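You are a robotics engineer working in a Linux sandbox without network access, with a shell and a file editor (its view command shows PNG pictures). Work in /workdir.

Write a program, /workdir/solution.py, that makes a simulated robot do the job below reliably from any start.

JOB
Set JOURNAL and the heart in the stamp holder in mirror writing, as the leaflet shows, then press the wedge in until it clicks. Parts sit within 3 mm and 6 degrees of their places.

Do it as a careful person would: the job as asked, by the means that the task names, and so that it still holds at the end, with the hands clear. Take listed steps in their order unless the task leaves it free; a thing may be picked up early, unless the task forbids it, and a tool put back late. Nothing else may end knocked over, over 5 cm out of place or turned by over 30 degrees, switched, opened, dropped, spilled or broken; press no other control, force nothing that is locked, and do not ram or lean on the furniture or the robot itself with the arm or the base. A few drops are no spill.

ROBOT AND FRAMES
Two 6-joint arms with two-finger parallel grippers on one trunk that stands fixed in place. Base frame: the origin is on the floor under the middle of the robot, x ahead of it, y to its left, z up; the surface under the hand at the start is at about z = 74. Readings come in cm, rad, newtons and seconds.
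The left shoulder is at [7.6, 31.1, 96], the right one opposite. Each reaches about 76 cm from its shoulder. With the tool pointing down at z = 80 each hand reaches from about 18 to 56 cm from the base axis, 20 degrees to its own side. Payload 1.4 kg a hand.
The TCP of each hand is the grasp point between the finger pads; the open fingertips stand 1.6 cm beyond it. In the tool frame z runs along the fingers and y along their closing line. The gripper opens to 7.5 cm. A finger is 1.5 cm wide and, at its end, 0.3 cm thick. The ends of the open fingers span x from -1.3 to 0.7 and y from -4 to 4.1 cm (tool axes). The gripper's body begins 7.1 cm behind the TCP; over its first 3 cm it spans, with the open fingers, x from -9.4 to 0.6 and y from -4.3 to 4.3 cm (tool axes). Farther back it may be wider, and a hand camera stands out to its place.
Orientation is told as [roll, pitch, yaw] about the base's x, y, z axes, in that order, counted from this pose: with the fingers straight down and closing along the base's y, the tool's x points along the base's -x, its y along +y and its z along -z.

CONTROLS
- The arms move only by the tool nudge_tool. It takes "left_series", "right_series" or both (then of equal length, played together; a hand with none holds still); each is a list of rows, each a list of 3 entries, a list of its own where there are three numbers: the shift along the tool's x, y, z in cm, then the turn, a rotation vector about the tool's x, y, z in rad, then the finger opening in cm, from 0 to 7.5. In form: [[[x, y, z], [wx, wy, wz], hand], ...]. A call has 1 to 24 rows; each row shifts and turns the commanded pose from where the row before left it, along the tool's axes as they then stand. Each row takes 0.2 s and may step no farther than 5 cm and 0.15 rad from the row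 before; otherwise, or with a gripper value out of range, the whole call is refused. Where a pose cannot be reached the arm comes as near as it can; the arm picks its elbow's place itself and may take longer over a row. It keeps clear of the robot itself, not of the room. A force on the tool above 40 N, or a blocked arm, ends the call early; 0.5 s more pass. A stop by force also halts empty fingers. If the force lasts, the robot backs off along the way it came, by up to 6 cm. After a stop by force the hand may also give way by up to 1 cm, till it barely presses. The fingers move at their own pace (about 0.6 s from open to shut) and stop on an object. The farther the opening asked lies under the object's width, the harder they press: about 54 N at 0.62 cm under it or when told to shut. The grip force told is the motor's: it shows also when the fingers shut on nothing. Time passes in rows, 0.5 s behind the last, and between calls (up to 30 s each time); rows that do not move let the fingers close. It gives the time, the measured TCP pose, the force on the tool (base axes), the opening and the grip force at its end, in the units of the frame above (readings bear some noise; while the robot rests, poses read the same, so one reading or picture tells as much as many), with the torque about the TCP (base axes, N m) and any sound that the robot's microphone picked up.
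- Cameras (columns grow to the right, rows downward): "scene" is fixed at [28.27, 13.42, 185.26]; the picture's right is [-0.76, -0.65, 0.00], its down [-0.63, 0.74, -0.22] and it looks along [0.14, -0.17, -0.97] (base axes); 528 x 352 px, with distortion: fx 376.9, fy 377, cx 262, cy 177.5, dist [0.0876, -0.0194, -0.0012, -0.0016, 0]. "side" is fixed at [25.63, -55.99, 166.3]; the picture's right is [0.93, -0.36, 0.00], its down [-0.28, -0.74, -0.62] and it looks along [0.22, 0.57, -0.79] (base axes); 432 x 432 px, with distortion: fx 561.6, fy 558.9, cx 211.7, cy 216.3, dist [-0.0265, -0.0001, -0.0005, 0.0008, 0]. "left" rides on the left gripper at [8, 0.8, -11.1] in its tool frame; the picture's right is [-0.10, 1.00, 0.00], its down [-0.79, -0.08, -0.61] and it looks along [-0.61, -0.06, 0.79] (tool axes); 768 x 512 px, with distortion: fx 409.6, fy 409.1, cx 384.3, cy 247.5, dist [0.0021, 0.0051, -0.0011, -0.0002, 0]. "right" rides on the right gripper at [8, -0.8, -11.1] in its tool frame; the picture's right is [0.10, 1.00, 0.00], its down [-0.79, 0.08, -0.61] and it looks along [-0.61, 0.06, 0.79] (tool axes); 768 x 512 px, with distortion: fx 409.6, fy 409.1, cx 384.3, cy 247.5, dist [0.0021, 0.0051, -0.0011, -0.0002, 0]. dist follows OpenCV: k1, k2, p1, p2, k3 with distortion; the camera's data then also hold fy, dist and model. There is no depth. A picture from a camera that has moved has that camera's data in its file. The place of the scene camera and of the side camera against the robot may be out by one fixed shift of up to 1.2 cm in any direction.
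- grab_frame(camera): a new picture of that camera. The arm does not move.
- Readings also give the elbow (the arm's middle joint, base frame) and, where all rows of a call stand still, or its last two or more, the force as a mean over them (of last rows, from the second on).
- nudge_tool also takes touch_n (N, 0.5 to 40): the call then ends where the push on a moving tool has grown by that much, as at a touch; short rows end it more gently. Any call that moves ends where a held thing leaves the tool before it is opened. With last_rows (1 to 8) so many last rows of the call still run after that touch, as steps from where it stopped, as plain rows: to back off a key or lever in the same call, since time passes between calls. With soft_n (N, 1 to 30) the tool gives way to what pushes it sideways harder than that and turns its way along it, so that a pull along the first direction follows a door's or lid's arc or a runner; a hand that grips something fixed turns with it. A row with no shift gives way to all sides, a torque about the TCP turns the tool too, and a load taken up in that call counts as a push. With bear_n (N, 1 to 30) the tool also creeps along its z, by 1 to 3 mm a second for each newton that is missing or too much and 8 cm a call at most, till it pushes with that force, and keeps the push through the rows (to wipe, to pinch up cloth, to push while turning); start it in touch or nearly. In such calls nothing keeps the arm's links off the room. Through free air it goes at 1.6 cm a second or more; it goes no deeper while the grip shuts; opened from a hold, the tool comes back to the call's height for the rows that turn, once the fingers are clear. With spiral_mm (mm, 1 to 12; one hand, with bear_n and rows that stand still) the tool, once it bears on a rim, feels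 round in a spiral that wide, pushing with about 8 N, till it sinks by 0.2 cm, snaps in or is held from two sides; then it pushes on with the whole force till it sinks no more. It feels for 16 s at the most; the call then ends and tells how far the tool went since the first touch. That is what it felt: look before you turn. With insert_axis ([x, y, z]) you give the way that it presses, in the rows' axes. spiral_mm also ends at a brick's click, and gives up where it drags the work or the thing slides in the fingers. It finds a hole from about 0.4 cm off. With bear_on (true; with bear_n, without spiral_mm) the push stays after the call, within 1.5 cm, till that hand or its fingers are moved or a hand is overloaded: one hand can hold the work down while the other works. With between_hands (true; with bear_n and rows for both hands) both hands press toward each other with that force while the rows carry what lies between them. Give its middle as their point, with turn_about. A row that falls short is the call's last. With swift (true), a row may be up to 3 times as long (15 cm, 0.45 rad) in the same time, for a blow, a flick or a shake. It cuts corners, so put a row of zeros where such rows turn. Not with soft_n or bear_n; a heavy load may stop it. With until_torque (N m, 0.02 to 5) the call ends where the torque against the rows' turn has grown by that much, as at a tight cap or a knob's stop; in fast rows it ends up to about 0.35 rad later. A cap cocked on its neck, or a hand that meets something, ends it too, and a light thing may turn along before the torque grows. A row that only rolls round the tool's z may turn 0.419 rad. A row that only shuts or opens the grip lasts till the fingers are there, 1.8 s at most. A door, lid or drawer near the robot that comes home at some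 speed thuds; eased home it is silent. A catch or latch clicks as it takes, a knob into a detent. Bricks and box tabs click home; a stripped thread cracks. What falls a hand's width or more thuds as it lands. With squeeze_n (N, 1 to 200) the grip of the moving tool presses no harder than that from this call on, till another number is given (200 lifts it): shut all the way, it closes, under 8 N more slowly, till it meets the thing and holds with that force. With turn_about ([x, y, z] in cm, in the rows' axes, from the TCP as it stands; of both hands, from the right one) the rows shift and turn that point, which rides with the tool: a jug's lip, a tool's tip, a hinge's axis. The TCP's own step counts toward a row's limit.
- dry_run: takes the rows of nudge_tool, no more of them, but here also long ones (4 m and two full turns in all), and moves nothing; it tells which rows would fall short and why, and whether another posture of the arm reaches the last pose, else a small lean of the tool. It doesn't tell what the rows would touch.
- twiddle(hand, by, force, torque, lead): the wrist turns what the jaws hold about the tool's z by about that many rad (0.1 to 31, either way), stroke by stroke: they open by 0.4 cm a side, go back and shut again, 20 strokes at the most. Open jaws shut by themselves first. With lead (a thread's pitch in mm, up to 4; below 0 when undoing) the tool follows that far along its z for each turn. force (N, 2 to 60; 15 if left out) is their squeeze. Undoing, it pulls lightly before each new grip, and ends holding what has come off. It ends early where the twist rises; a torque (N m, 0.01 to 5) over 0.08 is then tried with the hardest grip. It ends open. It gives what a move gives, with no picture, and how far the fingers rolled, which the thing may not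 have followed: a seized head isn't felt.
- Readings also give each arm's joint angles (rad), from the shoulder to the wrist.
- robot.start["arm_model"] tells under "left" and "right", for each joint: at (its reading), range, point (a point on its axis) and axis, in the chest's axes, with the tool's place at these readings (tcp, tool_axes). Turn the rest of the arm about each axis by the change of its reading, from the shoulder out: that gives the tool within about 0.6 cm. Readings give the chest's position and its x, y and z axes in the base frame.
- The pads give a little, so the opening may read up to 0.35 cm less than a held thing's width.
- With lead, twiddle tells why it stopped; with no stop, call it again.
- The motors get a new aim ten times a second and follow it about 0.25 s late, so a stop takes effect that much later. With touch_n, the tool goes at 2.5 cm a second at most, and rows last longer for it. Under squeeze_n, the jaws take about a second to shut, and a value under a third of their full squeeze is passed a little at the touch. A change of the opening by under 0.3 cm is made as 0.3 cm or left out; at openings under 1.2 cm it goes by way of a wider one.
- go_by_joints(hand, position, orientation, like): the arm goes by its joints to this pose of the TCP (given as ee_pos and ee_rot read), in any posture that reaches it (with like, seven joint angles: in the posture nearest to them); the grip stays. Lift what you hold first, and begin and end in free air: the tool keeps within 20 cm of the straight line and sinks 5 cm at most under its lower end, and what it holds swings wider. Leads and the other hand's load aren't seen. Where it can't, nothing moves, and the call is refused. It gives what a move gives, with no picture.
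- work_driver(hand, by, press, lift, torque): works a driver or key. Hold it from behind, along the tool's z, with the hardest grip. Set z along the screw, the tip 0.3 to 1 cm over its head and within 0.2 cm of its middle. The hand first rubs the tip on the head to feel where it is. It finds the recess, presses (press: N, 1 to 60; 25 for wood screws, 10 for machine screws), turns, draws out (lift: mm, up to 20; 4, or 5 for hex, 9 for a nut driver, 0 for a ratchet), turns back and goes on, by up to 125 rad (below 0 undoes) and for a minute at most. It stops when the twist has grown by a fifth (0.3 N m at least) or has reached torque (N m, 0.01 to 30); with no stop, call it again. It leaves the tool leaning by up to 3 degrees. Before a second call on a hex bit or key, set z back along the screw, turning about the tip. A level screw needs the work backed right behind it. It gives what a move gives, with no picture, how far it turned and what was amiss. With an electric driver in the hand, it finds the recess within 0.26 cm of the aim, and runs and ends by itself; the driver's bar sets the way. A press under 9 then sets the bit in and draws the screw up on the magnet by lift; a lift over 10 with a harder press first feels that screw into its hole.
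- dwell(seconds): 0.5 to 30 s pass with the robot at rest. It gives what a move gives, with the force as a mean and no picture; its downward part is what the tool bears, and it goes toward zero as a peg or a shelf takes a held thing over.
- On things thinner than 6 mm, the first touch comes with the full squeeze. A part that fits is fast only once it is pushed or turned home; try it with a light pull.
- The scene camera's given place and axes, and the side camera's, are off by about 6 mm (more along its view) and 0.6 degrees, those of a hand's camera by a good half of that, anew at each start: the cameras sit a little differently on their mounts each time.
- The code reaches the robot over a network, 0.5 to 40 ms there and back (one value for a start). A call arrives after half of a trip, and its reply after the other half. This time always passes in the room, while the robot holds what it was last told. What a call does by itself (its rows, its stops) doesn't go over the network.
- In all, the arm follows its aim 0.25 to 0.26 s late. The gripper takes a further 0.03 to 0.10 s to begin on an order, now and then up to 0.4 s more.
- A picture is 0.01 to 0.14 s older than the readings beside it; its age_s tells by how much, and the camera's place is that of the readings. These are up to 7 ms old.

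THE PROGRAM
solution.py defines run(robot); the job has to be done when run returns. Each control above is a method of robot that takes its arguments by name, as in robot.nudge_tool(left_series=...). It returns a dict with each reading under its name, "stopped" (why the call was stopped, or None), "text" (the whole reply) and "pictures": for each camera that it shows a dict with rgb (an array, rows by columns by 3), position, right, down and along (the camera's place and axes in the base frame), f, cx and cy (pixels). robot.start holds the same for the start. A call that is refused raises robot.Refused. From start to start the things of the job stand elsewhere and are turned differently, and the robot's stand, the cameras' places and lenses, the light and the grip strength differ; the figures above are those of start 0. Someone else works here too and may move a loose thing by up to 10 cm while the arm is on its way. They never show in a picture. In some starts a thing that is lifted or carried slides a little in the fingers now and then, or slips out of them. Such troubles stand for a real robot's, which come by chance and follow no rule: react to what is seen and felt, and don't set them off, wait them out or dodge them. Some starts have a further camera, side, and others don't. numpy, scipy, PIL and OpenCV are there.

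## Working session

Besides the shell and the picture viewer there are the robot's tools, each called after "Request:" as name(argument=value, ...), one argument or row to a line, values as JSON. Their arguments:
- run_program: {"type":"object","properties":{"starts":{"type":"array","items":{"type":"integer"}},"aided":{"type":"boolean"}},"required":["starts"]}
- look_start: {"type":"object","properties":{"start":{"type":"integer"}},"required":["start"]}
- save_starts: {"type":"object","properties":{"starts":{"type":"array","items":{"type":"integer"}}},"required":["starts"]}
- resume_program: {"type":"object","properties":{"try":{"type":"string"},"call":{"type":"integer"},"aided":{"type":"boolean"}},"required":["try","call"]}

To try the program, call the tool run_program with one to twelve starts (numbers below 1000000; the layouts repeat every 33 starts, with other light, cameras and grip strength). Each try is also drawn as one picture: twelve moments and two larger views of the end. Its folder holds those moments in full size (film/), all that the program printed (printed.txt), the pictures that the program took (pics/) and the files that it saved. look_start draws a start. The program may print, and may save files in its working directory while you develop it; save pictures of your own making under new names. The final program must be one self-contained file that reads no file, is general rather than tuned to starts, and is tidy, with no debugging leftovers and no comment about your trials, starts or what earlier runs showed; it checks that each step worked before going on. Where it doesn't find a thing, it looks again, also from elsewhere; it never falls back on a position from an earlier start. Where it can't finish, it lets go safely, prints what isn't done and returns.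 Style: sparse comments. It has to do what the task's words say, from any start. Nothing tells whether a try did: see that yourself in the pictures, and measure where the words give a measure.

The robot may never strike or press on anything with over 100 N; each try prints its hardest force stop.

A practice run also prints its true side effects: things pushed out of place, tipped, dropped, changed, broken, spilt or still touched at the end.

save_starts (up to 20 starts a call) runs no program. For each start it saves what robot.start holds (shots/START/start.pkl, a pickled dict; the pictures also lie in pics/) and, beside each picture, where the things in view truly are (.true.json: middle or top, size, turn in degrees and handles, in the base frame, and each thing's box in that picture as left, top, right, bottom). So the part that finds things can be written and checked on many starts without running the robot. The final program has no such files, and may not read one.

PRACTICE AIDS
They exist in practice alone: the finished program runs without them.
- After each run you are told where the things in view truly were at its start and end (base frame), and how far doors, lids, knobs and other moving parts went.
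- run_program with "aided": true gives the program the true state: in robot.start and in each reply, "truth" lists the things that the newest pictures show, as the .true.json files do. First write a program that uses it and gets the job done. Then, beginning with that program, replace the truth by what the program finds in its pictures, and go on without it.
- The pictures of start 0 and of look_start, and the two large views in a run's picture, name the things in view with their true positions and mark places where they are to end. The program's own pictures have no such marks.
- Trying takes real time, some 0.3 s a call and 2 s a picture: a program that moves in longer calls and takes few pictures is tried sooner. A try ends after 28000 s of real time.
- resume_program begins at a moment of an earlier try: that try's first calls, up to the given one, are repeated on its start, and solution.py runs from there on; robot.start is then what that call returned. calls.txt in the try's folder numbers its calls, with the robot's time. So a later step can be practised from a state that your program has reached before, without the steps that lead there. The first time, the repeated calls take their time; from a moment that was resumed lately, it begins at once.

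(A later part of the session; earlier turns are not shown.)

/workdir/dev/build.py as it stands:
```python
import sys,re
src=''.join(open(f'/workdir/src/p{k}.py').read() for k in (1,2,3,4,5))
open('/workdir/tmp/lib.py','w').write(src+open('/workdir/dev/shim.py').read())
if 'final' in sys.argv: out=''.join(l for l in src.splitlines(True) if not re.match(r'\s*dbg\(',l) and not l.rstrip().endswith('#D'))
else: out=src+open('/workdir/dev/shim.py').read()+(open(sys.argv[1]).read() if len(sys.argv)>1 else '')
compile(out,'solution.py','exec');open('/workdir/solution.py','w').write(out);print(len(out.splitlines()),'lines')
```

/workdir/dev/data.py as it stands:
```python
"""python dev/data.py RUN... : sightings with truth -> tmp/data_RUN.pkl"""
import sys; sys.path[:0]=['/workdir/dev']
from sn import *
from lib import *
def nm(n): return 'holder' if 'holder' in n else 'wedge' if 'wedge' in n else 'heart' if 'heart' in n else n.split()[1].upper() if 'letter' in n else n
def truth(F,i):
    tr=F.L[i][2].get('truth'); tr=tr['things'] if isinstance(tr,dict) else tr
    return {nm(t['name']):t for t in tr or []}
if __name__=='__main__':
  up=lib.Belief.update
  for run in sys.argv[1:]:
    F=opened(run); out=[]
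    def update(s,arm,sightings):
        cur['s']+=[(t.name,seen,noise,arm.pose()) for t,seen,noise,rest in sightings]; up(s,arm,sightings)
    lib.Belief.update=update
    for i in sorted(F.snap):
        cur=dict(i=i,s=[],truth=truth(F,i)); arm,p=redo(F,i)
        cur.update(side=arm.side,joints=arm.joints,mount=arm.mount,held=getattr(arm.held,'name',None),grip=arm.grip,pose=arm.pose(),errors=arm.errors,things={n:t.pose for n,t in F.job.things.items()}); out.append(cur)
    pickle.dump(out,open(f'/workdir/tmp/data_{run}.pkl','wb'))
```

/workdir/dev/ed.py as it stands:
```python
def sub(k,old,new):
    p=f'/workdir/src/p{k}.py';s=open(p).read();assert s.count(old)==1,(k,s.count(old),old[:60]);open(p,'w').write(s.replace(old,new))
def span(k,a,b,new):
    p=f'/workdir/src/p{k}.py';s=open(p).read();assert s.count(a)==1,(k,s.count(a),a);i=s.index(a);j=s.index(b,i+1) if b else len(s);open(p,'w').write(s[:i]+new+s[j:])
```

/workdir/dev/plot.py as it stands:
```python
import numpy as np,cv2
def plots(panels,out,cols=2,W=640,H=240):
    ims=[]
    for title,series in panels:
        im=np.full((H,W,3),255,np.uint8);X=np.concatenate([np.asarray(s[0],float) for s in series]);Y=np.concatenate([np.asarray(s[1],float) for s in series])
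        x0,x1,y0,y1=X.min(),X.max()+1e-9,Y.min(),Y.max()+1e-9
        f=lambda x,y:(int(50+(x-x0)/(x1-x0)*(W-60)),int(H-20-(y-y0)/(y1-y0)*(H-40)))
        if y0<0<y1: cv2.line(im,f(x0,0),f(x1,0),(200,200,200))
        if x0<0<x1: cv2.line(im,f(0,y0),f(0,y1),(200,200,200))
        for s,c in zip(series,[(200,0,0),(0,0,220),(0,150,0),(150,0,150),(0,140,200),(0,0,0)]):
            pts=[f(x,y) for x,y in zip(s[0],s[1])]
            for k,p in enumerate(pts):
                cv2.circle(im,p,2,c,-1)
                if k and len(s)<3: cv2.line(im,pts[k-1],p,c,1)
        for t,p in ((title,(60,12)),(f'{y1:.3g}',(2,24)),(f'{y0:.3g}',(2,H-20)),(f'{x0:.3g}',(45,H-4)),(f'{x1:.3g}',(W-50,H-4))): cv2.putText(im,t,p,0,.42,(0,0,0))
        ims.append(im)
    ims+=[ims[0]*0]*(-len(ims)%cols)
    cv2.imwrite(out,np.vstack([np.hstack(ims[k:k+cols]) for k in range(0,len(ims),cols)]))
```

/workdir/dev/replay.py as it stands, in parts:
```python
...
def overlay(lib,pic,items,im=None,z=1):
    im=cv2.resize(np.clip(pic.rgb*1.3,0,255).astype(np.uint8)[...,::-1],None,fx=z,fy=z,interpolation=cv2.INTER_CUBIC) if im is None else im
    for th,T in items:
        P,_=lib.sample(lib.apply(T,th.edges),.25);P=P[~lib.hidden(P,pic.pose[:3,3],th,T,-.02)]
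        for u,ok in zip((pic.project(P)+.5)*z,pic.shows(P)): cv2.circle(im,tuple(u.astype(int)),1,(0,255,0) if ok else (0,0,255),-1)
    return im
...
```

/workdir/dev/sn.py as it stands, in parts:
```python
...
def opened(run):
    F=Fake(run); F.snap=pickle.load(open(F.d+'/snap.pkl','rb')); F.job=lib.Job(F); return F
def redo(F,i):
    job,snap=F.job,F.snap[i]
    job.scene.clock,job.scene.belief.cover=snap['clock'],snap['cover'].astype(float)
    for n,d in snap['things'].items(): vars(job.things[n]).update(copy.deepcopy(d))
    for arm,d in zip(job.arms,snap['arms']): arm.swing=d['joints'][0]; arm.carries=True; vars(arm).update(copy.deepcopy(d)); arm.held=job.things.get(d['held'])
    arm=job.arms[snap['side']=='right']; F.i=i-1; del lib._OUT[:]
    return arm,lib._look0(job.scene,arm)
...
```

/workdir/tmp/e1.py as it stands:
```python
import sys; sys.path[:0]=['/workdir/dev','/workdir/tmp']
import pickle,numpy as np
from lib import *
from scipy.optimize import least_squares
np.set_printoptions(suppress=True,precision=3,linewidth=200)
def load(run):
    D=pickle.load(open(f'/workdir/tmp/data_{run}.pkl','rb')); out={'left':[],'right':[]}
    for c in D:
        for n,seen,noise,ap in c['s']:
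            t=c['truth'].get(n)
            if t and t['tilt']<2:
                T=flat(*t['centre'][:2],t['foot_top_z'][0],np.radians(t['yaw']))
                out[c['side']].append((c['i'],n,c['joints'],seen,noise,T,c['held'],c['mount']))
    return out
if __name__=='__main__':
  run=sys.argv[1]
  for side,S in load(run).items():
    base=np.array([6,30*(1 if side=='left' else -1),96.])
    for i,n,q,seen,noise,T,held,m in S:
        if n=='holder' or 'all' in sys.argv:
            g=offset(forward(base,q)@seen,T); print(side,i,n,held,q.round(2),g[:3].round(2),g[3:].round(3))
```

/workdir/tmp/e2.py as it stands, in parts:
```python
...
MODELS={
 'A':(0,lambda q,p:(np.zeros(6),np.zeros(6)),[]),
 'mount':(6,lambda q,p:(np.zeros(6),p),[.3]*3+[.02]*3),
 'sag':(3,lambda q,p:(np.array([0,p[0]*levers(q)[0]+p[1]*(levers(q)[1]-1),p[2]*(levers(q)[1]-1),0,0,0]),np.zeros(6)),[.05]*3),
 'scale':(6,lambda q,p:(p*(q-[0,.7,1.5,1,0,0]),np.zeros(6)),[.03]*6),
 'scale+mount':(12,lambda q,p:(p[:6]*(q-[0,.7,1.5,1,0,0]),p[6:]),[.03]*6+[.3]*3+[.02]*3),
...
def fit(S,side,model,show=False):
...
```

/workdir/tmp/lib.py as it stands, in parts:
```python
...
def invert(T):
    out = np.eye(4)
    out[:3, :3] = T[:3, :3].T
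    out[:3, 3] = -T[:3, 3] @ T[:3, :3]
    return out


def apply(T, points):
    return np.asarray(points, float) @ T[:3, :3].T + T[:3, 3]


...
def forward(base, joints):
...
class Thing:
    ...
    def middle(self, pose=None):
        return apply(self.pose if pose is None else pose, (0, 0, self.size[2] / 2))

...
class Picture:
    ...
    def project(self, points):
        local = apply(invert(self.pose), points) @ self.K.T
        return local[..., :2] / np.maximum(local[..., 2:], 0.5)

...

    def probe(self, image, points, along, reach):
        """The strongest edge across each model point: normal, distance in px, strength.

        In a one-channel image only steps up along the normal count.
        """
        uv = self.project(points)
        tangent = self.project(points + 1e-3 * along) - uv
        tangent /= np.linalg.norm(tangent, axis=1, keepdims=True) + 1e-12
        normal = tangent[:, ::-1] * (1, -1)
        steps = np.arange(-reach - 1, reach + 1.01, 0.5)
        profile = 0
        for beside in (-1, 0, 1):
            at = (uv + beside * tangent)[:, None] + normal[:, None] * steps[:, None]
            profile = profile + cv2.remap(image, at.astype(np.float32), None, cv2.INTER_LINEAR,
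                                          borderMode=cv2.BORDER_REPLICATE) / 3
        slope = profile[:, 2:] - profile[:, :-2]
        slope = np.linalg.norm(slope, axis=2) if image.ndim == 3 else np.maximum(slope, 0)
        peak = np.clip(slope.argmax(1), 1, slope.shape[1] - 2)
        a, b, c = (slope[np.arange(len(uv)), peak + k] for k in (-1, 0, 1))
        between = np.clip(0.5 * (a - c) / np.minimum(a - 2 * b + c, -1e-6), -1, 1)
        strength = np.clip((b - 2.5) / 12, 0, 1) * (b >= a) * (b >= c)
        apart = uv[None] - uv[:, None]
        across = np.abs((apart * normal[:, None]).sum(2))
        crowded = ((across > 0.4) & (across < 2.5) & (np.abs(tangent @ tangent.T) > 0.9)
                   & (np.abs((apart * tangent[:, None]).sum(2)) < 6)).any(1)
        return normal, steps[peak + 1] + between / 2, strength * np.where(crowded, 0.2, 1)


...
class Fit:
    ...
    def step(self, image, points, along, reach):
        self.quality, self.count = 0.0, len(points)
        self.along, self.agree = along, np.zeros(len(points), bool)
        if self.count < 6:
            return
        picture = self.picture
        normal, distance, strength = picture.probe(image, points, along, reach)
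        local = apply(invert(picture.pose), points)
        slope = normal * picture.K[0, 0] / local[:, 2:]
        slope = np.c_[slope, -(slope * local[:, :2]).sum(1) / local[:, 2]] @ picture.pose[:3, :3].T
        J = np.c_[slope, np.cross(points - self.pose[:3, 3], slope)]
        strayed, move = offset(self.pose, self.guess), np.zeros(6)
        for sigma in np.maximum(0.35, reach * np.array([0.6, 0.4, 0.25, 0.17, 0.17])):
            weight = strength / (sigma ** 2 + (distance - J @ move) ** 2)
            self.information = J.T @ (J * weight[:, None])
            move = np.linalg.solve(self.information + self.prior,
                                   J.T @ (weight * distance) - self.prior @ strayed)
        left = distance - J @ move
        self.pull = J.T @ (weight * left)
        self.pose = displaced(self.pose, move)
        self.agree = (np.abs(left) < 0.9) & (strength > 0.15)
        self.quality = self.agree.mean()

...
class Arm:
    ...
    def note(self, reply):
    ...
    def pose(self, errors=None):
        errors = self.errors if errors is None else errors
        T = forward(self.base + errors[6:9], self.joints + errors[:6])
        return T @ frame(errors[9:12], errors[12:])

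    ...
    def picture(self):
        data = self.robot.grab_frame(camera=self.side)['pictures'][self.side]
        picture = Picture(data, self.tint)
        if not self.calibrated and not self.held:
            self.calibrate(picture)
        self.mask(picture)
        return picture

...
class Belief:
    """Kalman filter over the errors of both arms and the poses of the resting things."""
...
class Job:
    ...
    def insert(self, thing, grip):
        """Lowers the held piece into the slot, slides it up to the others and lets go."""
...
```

```bash
cd /workdir/tmp && cat > e3.py <<'E'
from e2 import *
import functools
@functools.lru_cache(None)
def grav(q):
    q=np.array(q); z=lambda q,P: apply(forward(np.zeros(3),q),P)[...,2]
    P=np.array([[0,0,0],[1,0,0],[0,1,0],[0,0,1.]])
    G=np.array([(z(q+1e-4*e,P)-z(q,P))/1e-4 for e in np.eye(6)]); G[:,1:]-=G[:,:1]
    return G   # 6 x (tcp, x, y, z)
def sag(q,p):
    G=grav(tuple(q)); lever=G@[1,-3.5,0,-11]
    return -lever*p[:6]*[0,1/40,1/40,1/10,1/10,1/10]
MODELS['grav']=(6,lambda q,p:(sag(q,p),np.zeros(6)),[.05]*6)
MODELS['grav+z']=(7,lambda q,p:(sag(q,p),np.r_[0,0,p[6],0,0,0]),[.05]*6+[.5])
if __name__=='__main__':
  model=sys.argv[1]
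  if len(sys.argv)>2:
    for side,S in load(f'022_start{sys.argv[2]}').items():
        p,G,c=fit(S,side,model); print(p)
        for s,g in zip(S,G): print(side[0],s[0],s[1],s[6],s[2].round(1),'d%.0f'%np.linalg.norm(s[3][:3,3]-s[7][:3,3]),g[:3].round(2),g[3:].round(3),np.sqrt(np.diag(s[4]))[:3].round(2))
  else:
    X=[];C=[]
    for k in (5,10,13,16,17,18,20,24):
        for side,S in load(f'022_start{k}').items():
            p,G,c=fit(S,side,model); h=np.array([s[1]=='holder' for s in S]); X.append(p);C.append(c)
            print(k,side[0],len(S),'%.1f'%c,'h',np.sqrt((G[h,:3]**2).mean(0)).round(2),p.round(3))
    print('chi',np.mean(C),'\nmean',np.mean(X,0),'\nsd',np.std(X,0))
E
(python e3.py grav > o1.txt & python e3.py grav+z > o2.txt; wait); tail -3 o1.txt; cat o2.txt; python e3.py grav 5
```

```text
chi 5.197628706978456 
mean [-0.    -0.001  0.014  0.012  0.004  0.015  0.503 -0.103  0.284 -0.     0.005 -0.02   0.024  0.03  -0.003] 
sd [0.008 0.014 0.01  0.033 0.025 0.031 0.733 0.289 0.308 0.    0.01  0.024 0.01  0.007 0.018]
5 l 27 5.2 h [0.2  0.41 0.47] [ 0.002  0.     0.002  0.018 -0.012  0.018  0.575  0.137  0.172  0.     0.002  0.006  0.013  0.016  0.    -0.098]
5 r 24 10.3 h [0.12 0.41 0.39] [-0.001  0.019  0.009  0.032  0.015 -0.048  0.688 -0.077  0.134  0.    -0.008 -0.032  0.026  0.014 -0.016 -0.166]
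10 l 57 3.7 h [0.11 0.29 0.13] [ 0.001 -0.018  0.019  0.065 -0.021  0.037  1.774  0.26  -0.163  0.     0.023 -0.034  0.036  0.029  0.004 -0.068]
10 r 51 3.6 h [0.1  0.19 0.12] [ 0.008 -0.004  0.019 -0.024 -0.009  0.013 -0.191 -0.104  0.037  0.     0.01  -0.024  0.021  0.01   0.001 -0.517]
13 l 59 3.1 h [0.19 0.27 0.25] [ 0.012  0.021  0.013 -0.018 -0.044 -0.051  0.004  0.511  0.406  0.    -0.008 -0.013  0.005  0.018  0.011 -0.397]
13 r 59 6.0 h [0.08 0.16 0.18] [-0.012  0.001  0.017  0.058  0.044  0.066  1.807 -0.62  -0.331  0.     0.    -0.01   0.009  0.02  -0.061 -0.446]
16 l 52 3.5 h [0.1  0.14 0.12] [-0.012  0.025 -0.01   0.035  0.05   0.027  1.158 -0.56   0.652 -0.    -0.005  0.01   0.016  0.029  0.001 -0.052]
16 r 62 4.5 h [0.16 0.26 0.14] [ 0.001  0.005  0.011 -0.031  0.011  0.025 -0.382 -0.302  0.265  0.     0.002 -0.01   0.024  0.017  0.002 -0.333]
17 l 60 6.2 h [0.12 0.21 0.24] [-0.009  0.004  0.01  -0.008  0.024  0.024  0.26  -0.219  0.164 -0.    -0.006 -0.002  0.009  0.022  0.    -0.132]
17 r 55 5.7 h [0.28 0.37 0.32] [ 0.008 -0.022  0.019 -0.004 -0.018  0.022  0.426  0.02   0.011 -0.     0.018 -0.005  0.026  0.025 -0.003 -0.301]
18 l 56 3.5 h [0.12 0.15 0.12] [-0.014  0.007  0.004 -0.005  0.03  -0.001  0.201 -0.084 -0.392 -0.     0.001 -0.006  0.001  0.013 -0.001 -0.93 ]
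18 r 76 4.4 h [0.14 0.16 0.17] [ 0.003 -0.014  0.026 -0.022  0.007  0.033 -0.763 -0.283 -0.109 -0.     0.014 -0.064  0.033  0.015  0.012 -0.166]
20 l 59 6.7 h [0.13 0.11 0.09] [-0.009 -0.021  0.031  0.086  0.009 -0.008  1.641  0.206 -1.067 -0.     0.024 -0.082  0.024  0.009 -0.002 -0.582]
20 r 62 4.0 h [0.16 0.18 0.15] [ 0.     0.006  0.001  0.005  0.006 -0.006  0.333 -0.07  -0.218 -0.    -0.005  0.005  0.002  0.015 -0.009 -0.519]
24 l 61 4.0 h [0.11 0.16 0.15] [ 0.009  0.005  0.008 -0.008 -0.024  0.052  0.042 -0.127  0.464 -0.     0.005 -0.011  0.006  0.038  0.013 -0.08 ]
24 r 78 7.5 h [0.47 0.54 0.23] [ 0.009 -0.     0.027  0.003 -0.011  0.045  0.27  -0.351 -0.213  0.     0.    -0.042  0.016  0.017 -0.006 -0.335]
chi 5.121454421732988 
mean [-0.     0.001  0.013  0.011  0.004  0.015  0.49  -0.104 -0.012  0.     0.004 -0.02   0.017  0.019 -0.003 -0.32 ] 
sd [0.008 0.014 0.01  0.034 0.025 0.031 0.735 0.285 0.394 0.    0.01  0.025 0.01  0.007 0.017 0.233]
[ 0.002 -0.     0.002  0.019 -0.012  0.018  0.547  0.137  0.21   0.     0.002  0.006  0.014  0.018  0.   ]
l 5 holder None [-0.2  1.   0.7  1.4  0.1  0.3] d37 [ 0.25 -0.58 -0.78] [0.001 0.004 0.007] [0.04 0.14 0.14]
l 5 O None [-0.2  1.   0.7  1.4  0.1  0.3] d27 [-0.04  0.15 -0.01] [ 0.002 -0.003 -0.01 ] [0.13 0.08 0.38]
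l 5 A None [-0.2  1.   0.7  1.4  0.1  0.3] d29 [ 0.02  0.22 -0.1 ] [0.003 0.004 0.002] [0.23 0.09 0.38]
l 5 L None [-0.2  1.   0.7  1.4  0.1  0.3] d27 [-0.01  0.16 -0.06] [0.003 0.001 0.008] [0.13 0.09 0.38]
l 5 N None [-0.2  1.   0.7  1.4  0.1  0.3] d26 [-0.16  0.13  0.41] [ 0.005 -0.023  0.003] [0.13 0.02 0.38]
l 5 J None [-0.2  1.   0.7  1.4  0.1  0.3] d29 [ 0.05  0.2  -0.02] [0.004 0.007 0.008] [0.23 0.09 0.4 ]
l 7 N None [ 0.1  0.9  1.1  1.1 -0.2 -1. ] d25 [-0.07 -0.06  0.07] [ 0.008 -0.004  0.005] [0.08 0.07 0.38]
l 7 L None [ 0.1  0.9  1.1  1.1 -0.2 -1. ] d27 [-0.01 -0.05 -0.04] [0.002 0.003 0.013] [0.08 0.15 0.39]
l 7 A None [ 0.1  0.9  1.1  1.1 -0.2 -1. ] d29 [ 0.09  0.03 -0.17] [ 0.003 -0.005  0.013] [0.18 0.15 0.39]
l 7 E None [ 0.1  0.9  1.1  1.1 -0.2 -1. ] d27 [-0.07 -0.04  0.02] [ 0.003 -0.003 -0.011] [0.17 0.06 0.39]
l 7 J None [ 0.1  0.9  1.1  1.1 -0.2 -1. ] d27 [-0.03 -0.04  0.06] [ 0.003 -0.008 -0.007] [0.19 0.04 0.45]
l 9 O None [-0.2  0.8  1.1  1.1  0.2  1. ] d27 [-0.07  0.   -0.02] [ 0.005  0.    -0.018] [0.05 0.16 0.39]
l 9 N None [-0.2  0.8  1.1  1.1  0.2  1. ] d26 [-0.    0.02 -0.  ] [ 0.006  0.002 -0.023] [0.06 0.08 0.38]
l 9 A None [-0.2  0.8  1.1  1.1  0.2  1. ] d27 [ 0.04 -0.02  0.08] [-0.002 -0.005 -0.001] [0.16 0.02 0.39]
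l 9 J None [-0.2  0.8  1.1  1.1  0.2  1. ] d29 [ 0.07 -0.05 -0.09] [ 0.003  0.002 -0.021] [0.14 0.17 0.39]
l 9 E None [-0.2  0.8  1.1  1.1  0.2  1. ] d27 [-0.03  0.01  0.09] [-0.002 -0.002 -0.016] [0.15 0.09 0.39]
l 19 holder None [-0.6  1.1  0.8  1.2  0.2 -1.4] d22 [ 0.12  0.03 -0.04] [-0.018 -0.003  0.005] [0.06 0.05 0.1 ]
l 33 holder None [-0.9  0.5  1.8  0.7 -0.1  0.6] d22 [-0.23 -0.43  0.23] [-0.01  -0.019 -0.009] [0.02 0.07 0.09]
l 35 A None [-0.2  1.1  0.6  1.2  0.  -0.1] d25 [ 0.09 -0.06 -0.07] [-0.001  0.006  0.006] [0.19 0.14 0.3 ]
l 35 J None [-0.2  1.1  0.6  1.2  0.  -0.1] d23 [ 0.06 -0.08  0.  ] [ 0.002  0.001 -0.011] [0.18 0.04 0.3 ]
l 35 E None [-0.2  1.1  0.6  1.2  0.  -0.1] d23 [ 0.02 -0.09 -0.02] [-0.007 -0.003 -0.02 ] [0.18 0.06 0.3 ]
l 40 O J [-0.2  1.2  0.8  1.   0.  -0.1] d13 [-0.1   0.03  0.19] [-0.007 -0.02  -0.002] [0.07 0.02 0.18]
l 40 N J [-0.2  1.2  0.8  1.   0.  -0.1] d14 [-0.04  0.01  0.08] [-0.002  0.002 -0.009] [0.08 0.07 0.18]
l 40 A J [-0.2  1.2  0.8  1.   0.  -0.1] d19 [0.05 0.07 0.03] [ 0.001 -0.004  0.005] [0.18 0.14 0.18]
l 40 E J [-0.2  1.2  0.8  1.   0.  -0.1] d17 [-0.03  0.03  0.08] [-0.004 -0.006 -0.018] [0.17 0.06 0.18]
l 47 J None [-0.6  0.6  1.6  0.9  0.2 -1.4] d23 [-0.13 -0.14  0.16] [-0.007  0.006 -0.012] [0.14 0.12 0.3 ]
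l 47 O None [-0.6  0.6  1.6  0.9  0.2 -1.4] d36 [-0.07 -0.12 -0.07] [-0.017  0.014 -0.01 ] [0.34 0.36 0.3 ]
[-0.001  0.018  0.01   0.032  0.015 -0.048  0.685 -0.075  0.286  0.    -0.007 -0.034  0.03   0.019 -0.016]
r 12 holder None [0.1 0.8 1.1 1.3 0.  0. ] d41 [ 0.45  1.29 -1.21] [ 0.013 -0.035 -0.018] [0.06 0.15 0.14]
r 12 R None [0.1 0.8 1.1 1.3 0.  0. ] d31 [ 0.41  0.27 -0.94] [ 0.003 -0.045  0.032] [0.22 0.15 0.45]
r 12 U None [0.1 0.8 1.1 1.3 0.  0. ] d30 [ 0.34  0.4  -1.26] [ 0.011 -0.02   0.105] [0.13 0.18 0.44]
r 12 S None [0.1 0.8 1.1 1.3 0.  0. ] d29 [ 0.44  0.09 -1.23] [ 0.019 -0.039 -0.135] [0.19 0.06 0.43]
r 14 heart None [0.1 0.7 1.4 0.9 0.2 1.1] d24 [-0.02  0.   -0.05] [0.012 0.019 0.02 ] [0.04 0.08 0.39]
r 14 S None [0.1 0.7 1.4 0.9 0.2 1.1] d27 [ 0.39 -0.21 -1.05] [-0.006 -0.039  0.054] [0.15 0.13 0.44]
r 16 holder None [ 0.4  0.9  1.   1.3 -0.2 -1. ] d37 [-0.09  0.75 -0.76] [ 0.003 -0.011 -0.004] [0.06 0.15 0.18]
r 16 R None [ 0.4  0.9  1.   1.3 -0.2 -1. ] d26 [ 0.07  0.04 -0.19] [ 0.018 -0.006  0.066] [0.1  0.12 0.51]
r 16 S None [ 0.4  0.9  1.   1.3 -0.2 -1. ] d27 [ 0.26  0.14 -1.71] [ 0.006 -0.015  0.008] [0.06 0.03 0.61]
r 50 holder None [ 1.   1.1  0.7  1.3 -0.  -1.3] d26 [-0.09 -0.07  0.17] [ 0.001  0.002 -0.007] [0.09 0.03 0.11]
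r 50 J None [ 1.   1.1  0.7  1.3 -0.  -1.3] d21 [ 0.17 -0.06  0.12] [ 0.002 -0.017 -0.009] [0.08 0.05 0.33]
r 58 holder J [ 0.9  0.6  1.8  0.7 -0.  -0.6] d21 [-0.02  0.01 -0.  ] [ 0.002 -0.004 -0.003] [0.02 0.06 0.09]
r 62 holder J [ 1.1  0.7  1.6  1.  -0.2 -0.9] d23 [-0.02  0.07 -0.03] [-0.011  0.004 -0.001] [0.02 0.03 0.11]
r 64 holder J [ 0.9  0.6  1.8  0.7 -0.  -0.6] d21 [-0.05  0.01  0.01] [ 0.002 -0.003 -0.004] [0.02 0.06 0.09]
r 66 holder J [ 1.1  0.7  1.6  1.  -0.2 -0.9] d23 [ 0.01 -0.02 -0.03] [-0.011  0.003 -0.004] [0.02 0.03 0.11]
r 68 holder J [ 0.9  0.6  1.8  0.7 -0.  -0.6] d21 [-0.02  0.01 -0.  ] [ 0.002 -0.006 -0.004] [0.02 0.06 0.09]
r 70 holder J [ 1.1  0.6  1.6  1.  -0.2 -0.9] d23 [ 0.02  0.04 -0.03] [-0.013  0.006 -0.001] [0.02 0.03 0.11]
r 72 holder J [ 0.9  0.6  1.8  0.7 -0.  -0.6] d20 [-0.04  0.05  0.03] [ 0.003  0.001 -0.003] [0.02 0.06 0.09]
r 74 holder J [ 1.1  0.6  1.6  1.  -0.2 -0.9] d23 [ 0.06 -0.06 -0.01] [-0.012 -0.011 -0.003] [0.02 0.02 0.11]
r 76 holder J [ 0.9  0.6  1.8  0.7 -0.  -0.6] d21 [-0.09  0.09  0.  ] [ 0.002 -0.005 -0.004] [0.02 0.06 0.09]
r 78 holder J [ 1.1  0.7  1.6  1.  -0.2 -0.9] d23 [ 0.02 -0.01  0.03] [-0.003  0.001 -0.002] [0.02 0.03 0.11]
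r 81 holder J [ 0.7  0.9  1.4  0.8 -0.   1.3] d16 [ 0.05 -0.48 -0.39] [ 0.012 -0.023 -0.002] [0.02 0.03 0.09]
r 86 holder None [ 0.7  0.8  1.3  1.  -0.   1.2] d21 [-0.03 -0.15 -0.15] [-0.013  0.008  0.001] [0.03 0.11 0.25]
r 86 J None [ 0.7  0.8  1.3  1.  -0.   1.2] d21 [0.02 0.06 0.13] [ 0.015  0.007 -0.008] [0.1  0.05 0.32]
```

```bash
cd /workdir && python dev/sn.py 3 2 022_start5:12:250,130,510,300 022_start5:50:250,160,510,330 022_start5:56:250,260,510,430 022_start5:58:250,260,510,430 | cut -c1-160
```

```text
12    holder 0.77 289 ends 34 46 True 43.11 53.06
12  look right ho0.8 R0.5 U0.5 S0.6  w [-0. -0. -0.]
50    holder 0.69 239 ends 18 21 True 67.96 68.31
50  look right ho0.7 J0.6  w [-0.    0.    0.02]
56   like 0.48 0.78 -0.35
56   hand J 0.15 40 [ 0.07 -0.01  0.   -0.    0.03 -0.  ]
56    holder 0.44 164 ends 1 2 True 39.87 34.91
56  look right   w [0. 0. 0.]
58   like 0.14 -0.21 -0.10
58   hand J 0.25 40 [ 0.12 -0.01  0.    0.    0.05 -0.  ]
58    holder 0.71 182 ends 46 48 True 50.98 59.56
58  look right ho0.7  w [0. 0. 0.]
```

View /workdir/tmp/a.png

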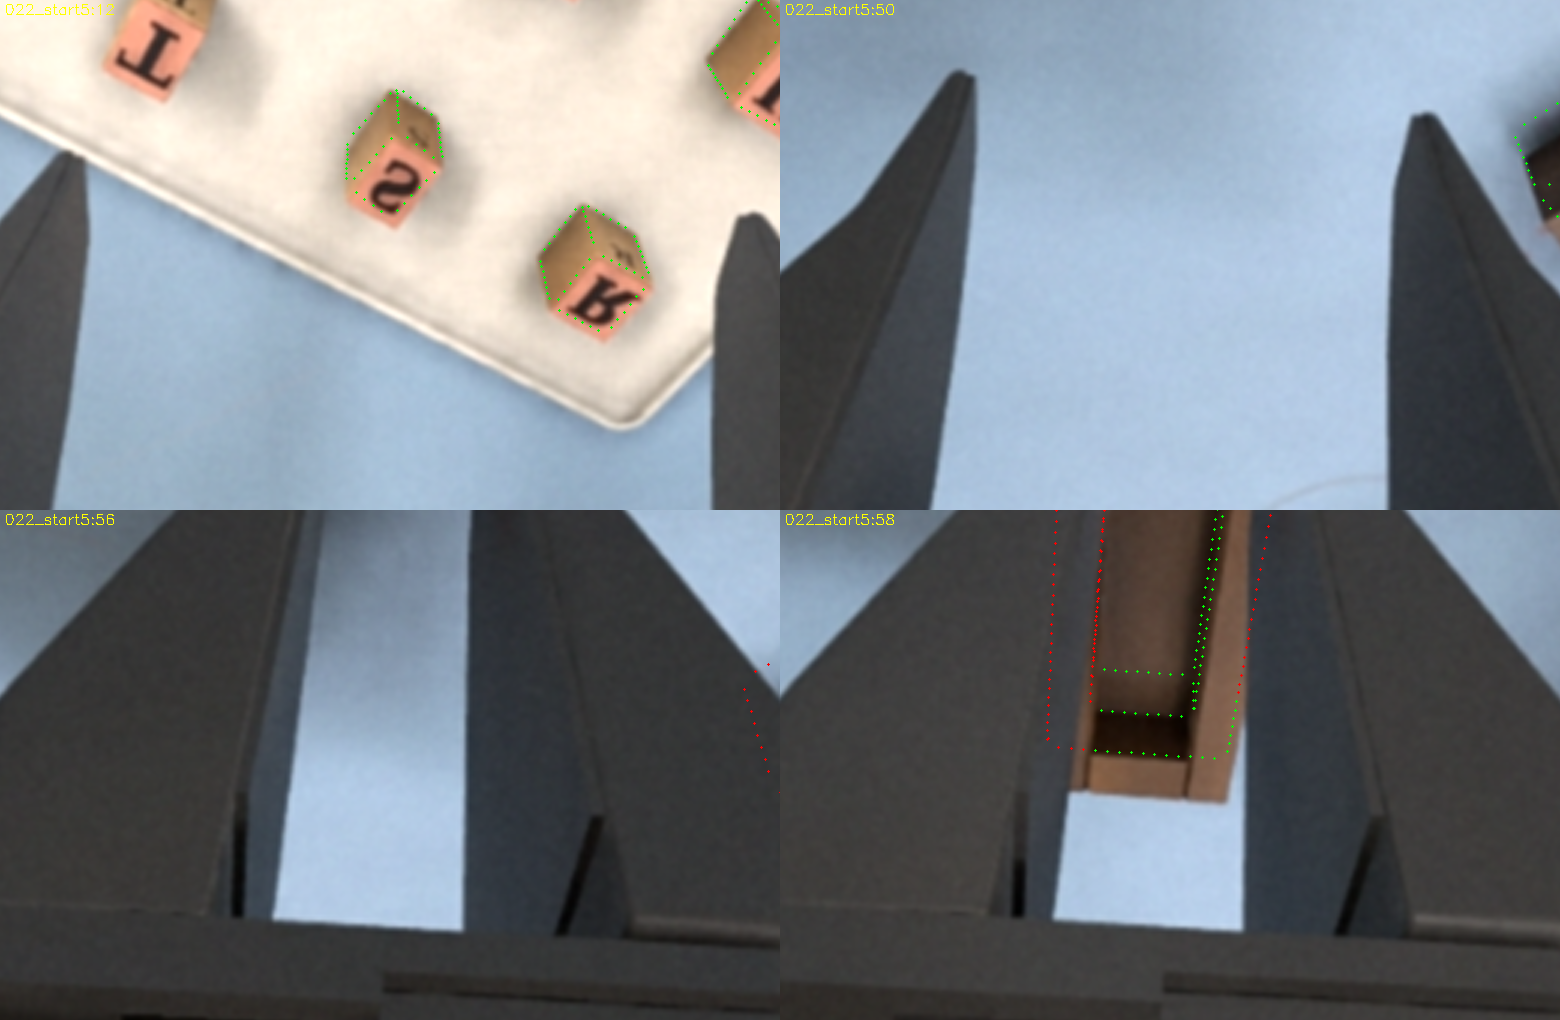

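```bash
cd /workdir && cat > tmp/f1.py <<'E'
import sys; sys.path[:0]=['/workdir/dev']
from sn import *
from data import truth
from lib import *
ims=[]
for a in sys.argv[1:]:
    r,i=a.split(':'); F=opened(r); i=int(i)
    poses=[]
    up=lib.Belief.update
    def update(s,arm,sightings):
        poses.extend((t,seen) for t,seen,noise,rest in sightings); up(s,arm,sightings)
    lib.Belief.update=update
    arm,p=redo(F,i); lib.Belief.update=up
    for t,seen in poses:
        if t.name=='holder': continue
        T=arm.pose()@seen; z=5
        im=overlay(lib,p,[(t,T)],z=z); u=p.project(t.middle(T)).astype(int)
        im=cv2.getRectSubPix(im,(80*z,80*z),(float(u[0]*z),float(u[1]*z))); cv2.putText(im,f'{i} {t.name} {F.job.scene.note[t].quality:.2f}',(4,14),0,.5,(0,0,0)); ims.append(im)
while len(ims)%4: ims.append(ims[0]*0)
cv2.imwrite('/workdir/tmp/a.png',np.vstack([np.hstack(ims[i:i+4]) for i in range(0,len(ims),4)]))
E
python tmp/f1.py 022_start5:12 022_start5:14 022_start5:16 022_start5:50
```

```text
(no output)
```

View /workdir/tmp/a.png

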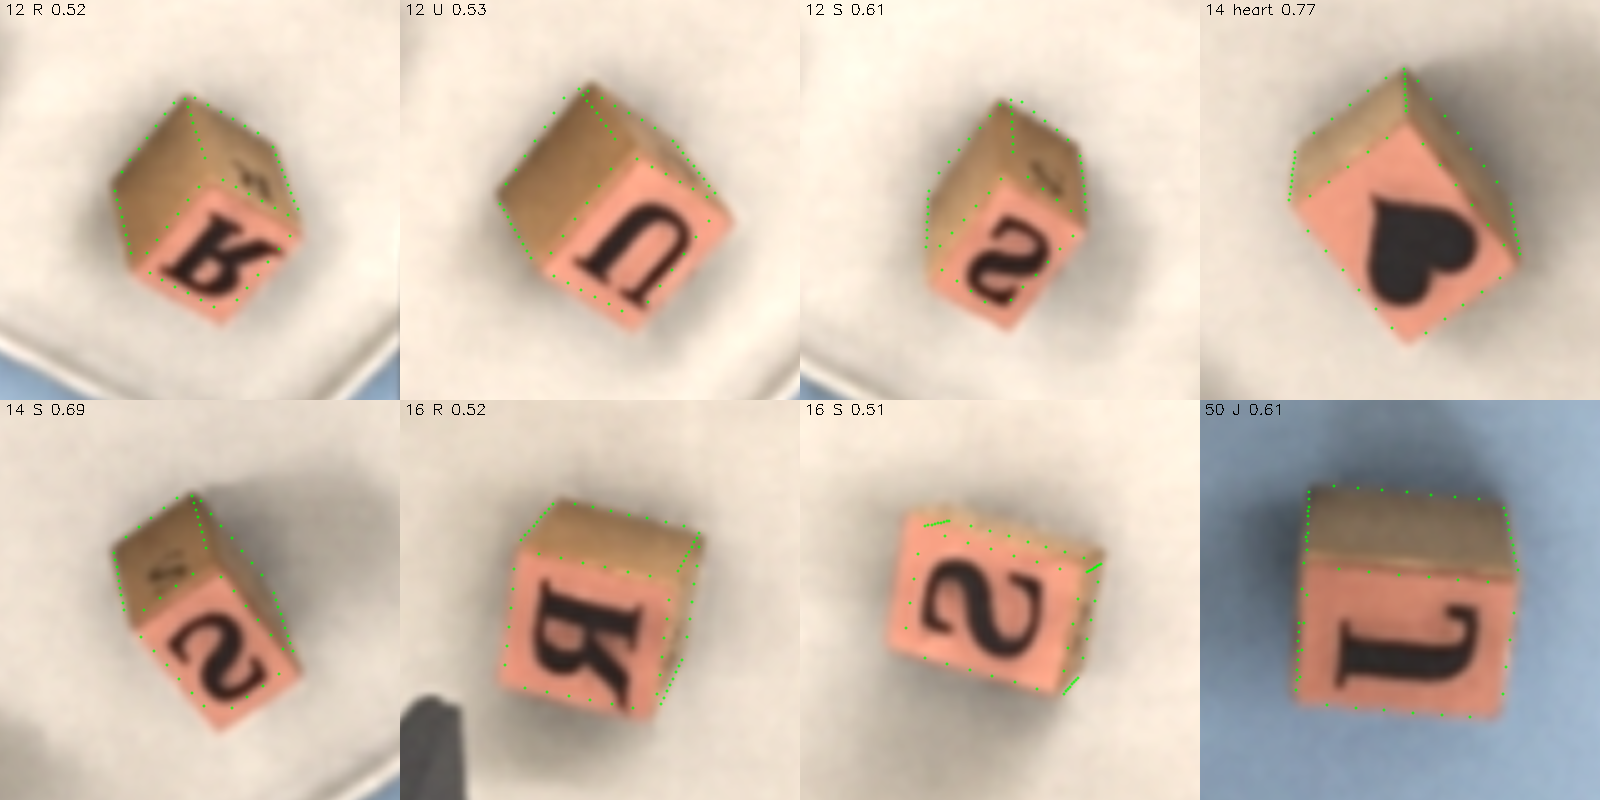

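```bash
cd /workdir && python - <<'E'
import sys; sys.path.insert(0,'dev')
from ed import *
sub(2,'''    def probe(self, image, points, along, reach):
        """The strongest edge across each model point: normal, distance in px, strength.

        In a one-channel image only steps up along the normal count.
        """''','''    def probe(self, image, points, along, reach, face):
        """The strongest edge across each model point: normal, distance in px, strength.

        In a one-channel image only steps up along the normal count. At the rim of a
        block's face, steps up in red do not: they belong to its dark mark.
        """''')
sub(2,'''        slope = np.linalg.norm(slope, axis=2) if image.ndim == 3 else np.maximum(slope, 0)
''','''        if image.ndim == 3:
            slope = np.linalg.norm(slope, axis=2) - 2 * face[:, None] * np.maximum(slope[..., 0], 0)
        slope = np.maximum(slope, 0)
''')
sub(2,'''        normal, distance, strength = picture.probe(image, points, along, reach)
''','''        face = apply(invert(self.pose), points)[:, 2] > 2.3
        normal, distance, strength = picture.probe(image, points, along, reach, face)
''')
E
python dev/build.py; python tmp/f1.py 022_start5:12 022_start5:14 022_start5:16 022_start5:50
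```

```text
1644 lines
```

View /workdir/tmp/a.png

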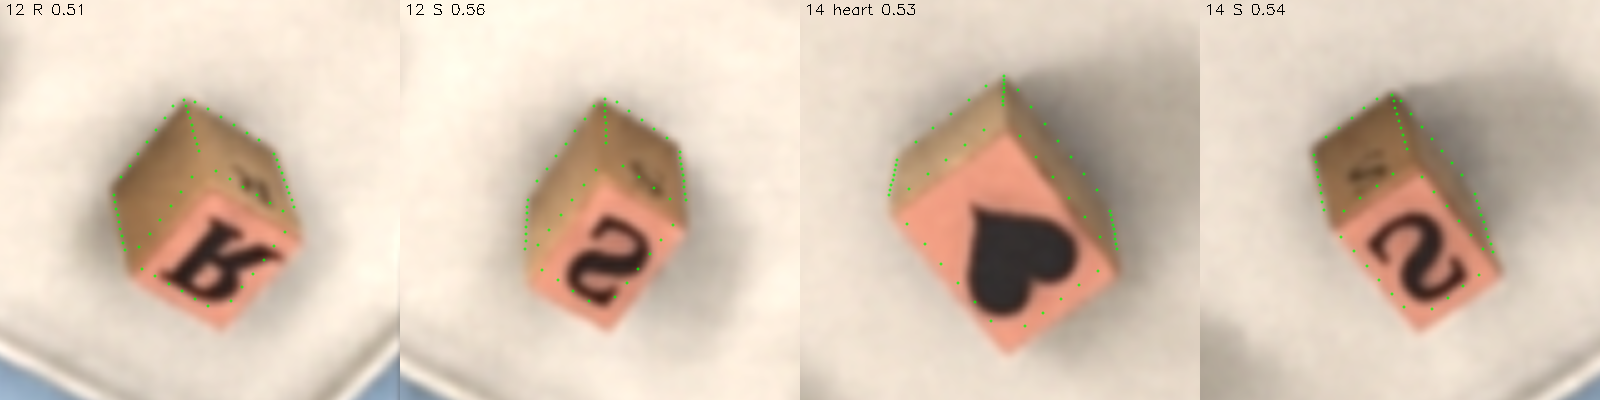

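```bash
cd /workdir && python - <<'E'
import sys; sys.path.insert(0,'dev')
from ed import *
sub(2,"- 2 * face[:, None] * np.maximum(slope[..., 0], 0)","+ 2 * face[:, None] * np.minimum(slope[..., 0], 0)")
sub(2,"block's face, steps up in red do not: they belong to its dark mark.","block's face, inward steps down in red do not: they belong to its dark mark.")
E
python dev/build.py; python tmp/f1.py 022_start5:12 022_start5:14 022_start5:16 022_start5:50
```

```text
1644 lines
```

View /workdir/tmp/a.png

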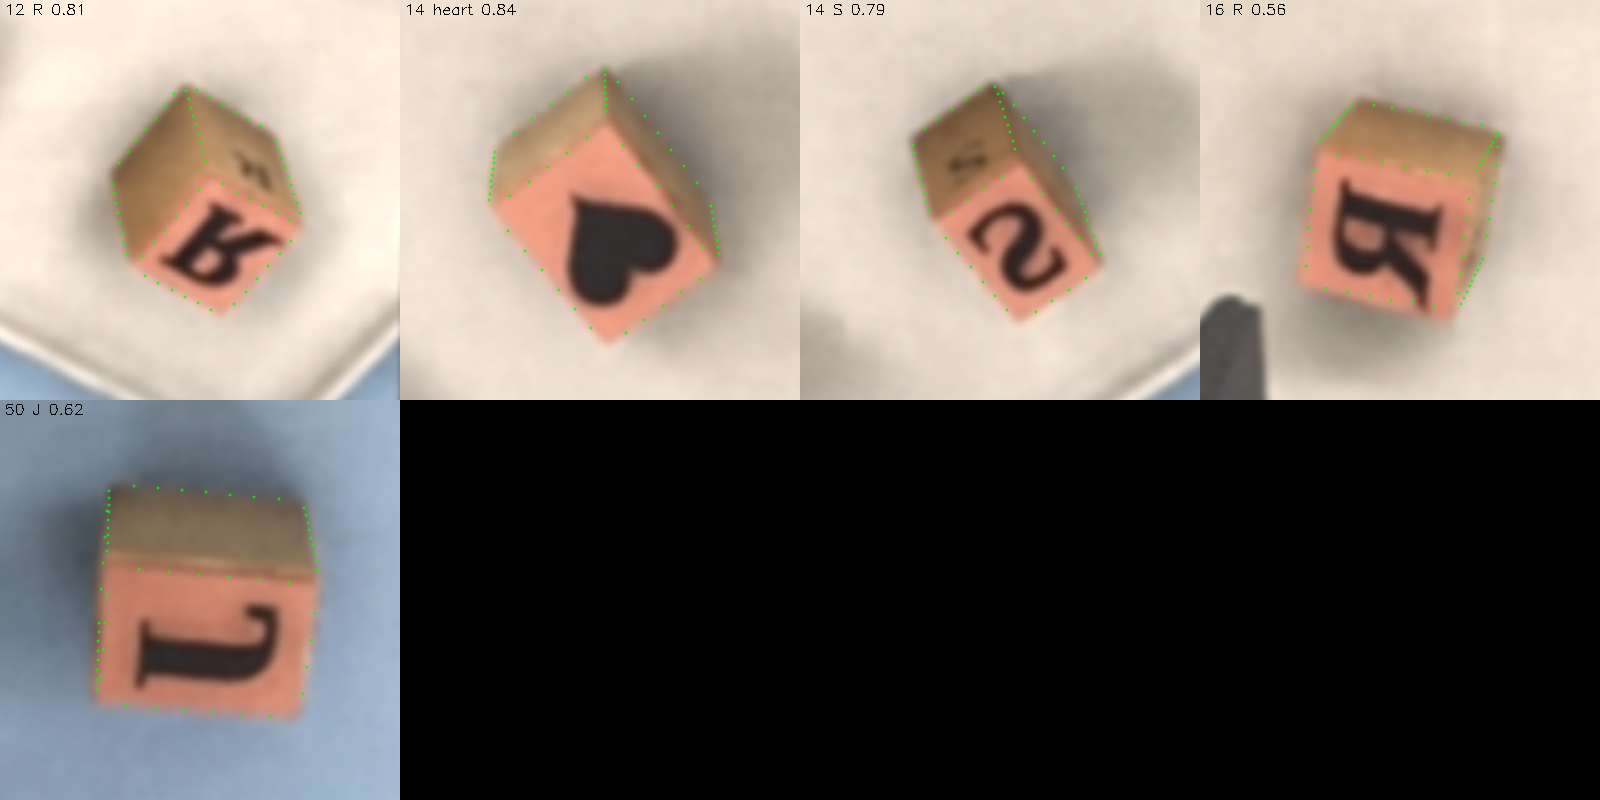

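```bash
cd /workdir && sed -e "s/if t.name=='holder': continue/if t.name!='holder': continue/; s/z=5/z=3/; s/(80\*z,80\*z)/(260*z,200*z)/; s/%4/%2/; s/i+4/i+2/; s/len(ims),4/len(ims),2/" tmp/f1.py > tmp/f2.py; python tmp/f2.py 022_start5:12 022_start5:5 022_start5:16 022_start5:33
```

```text
(no output)
```

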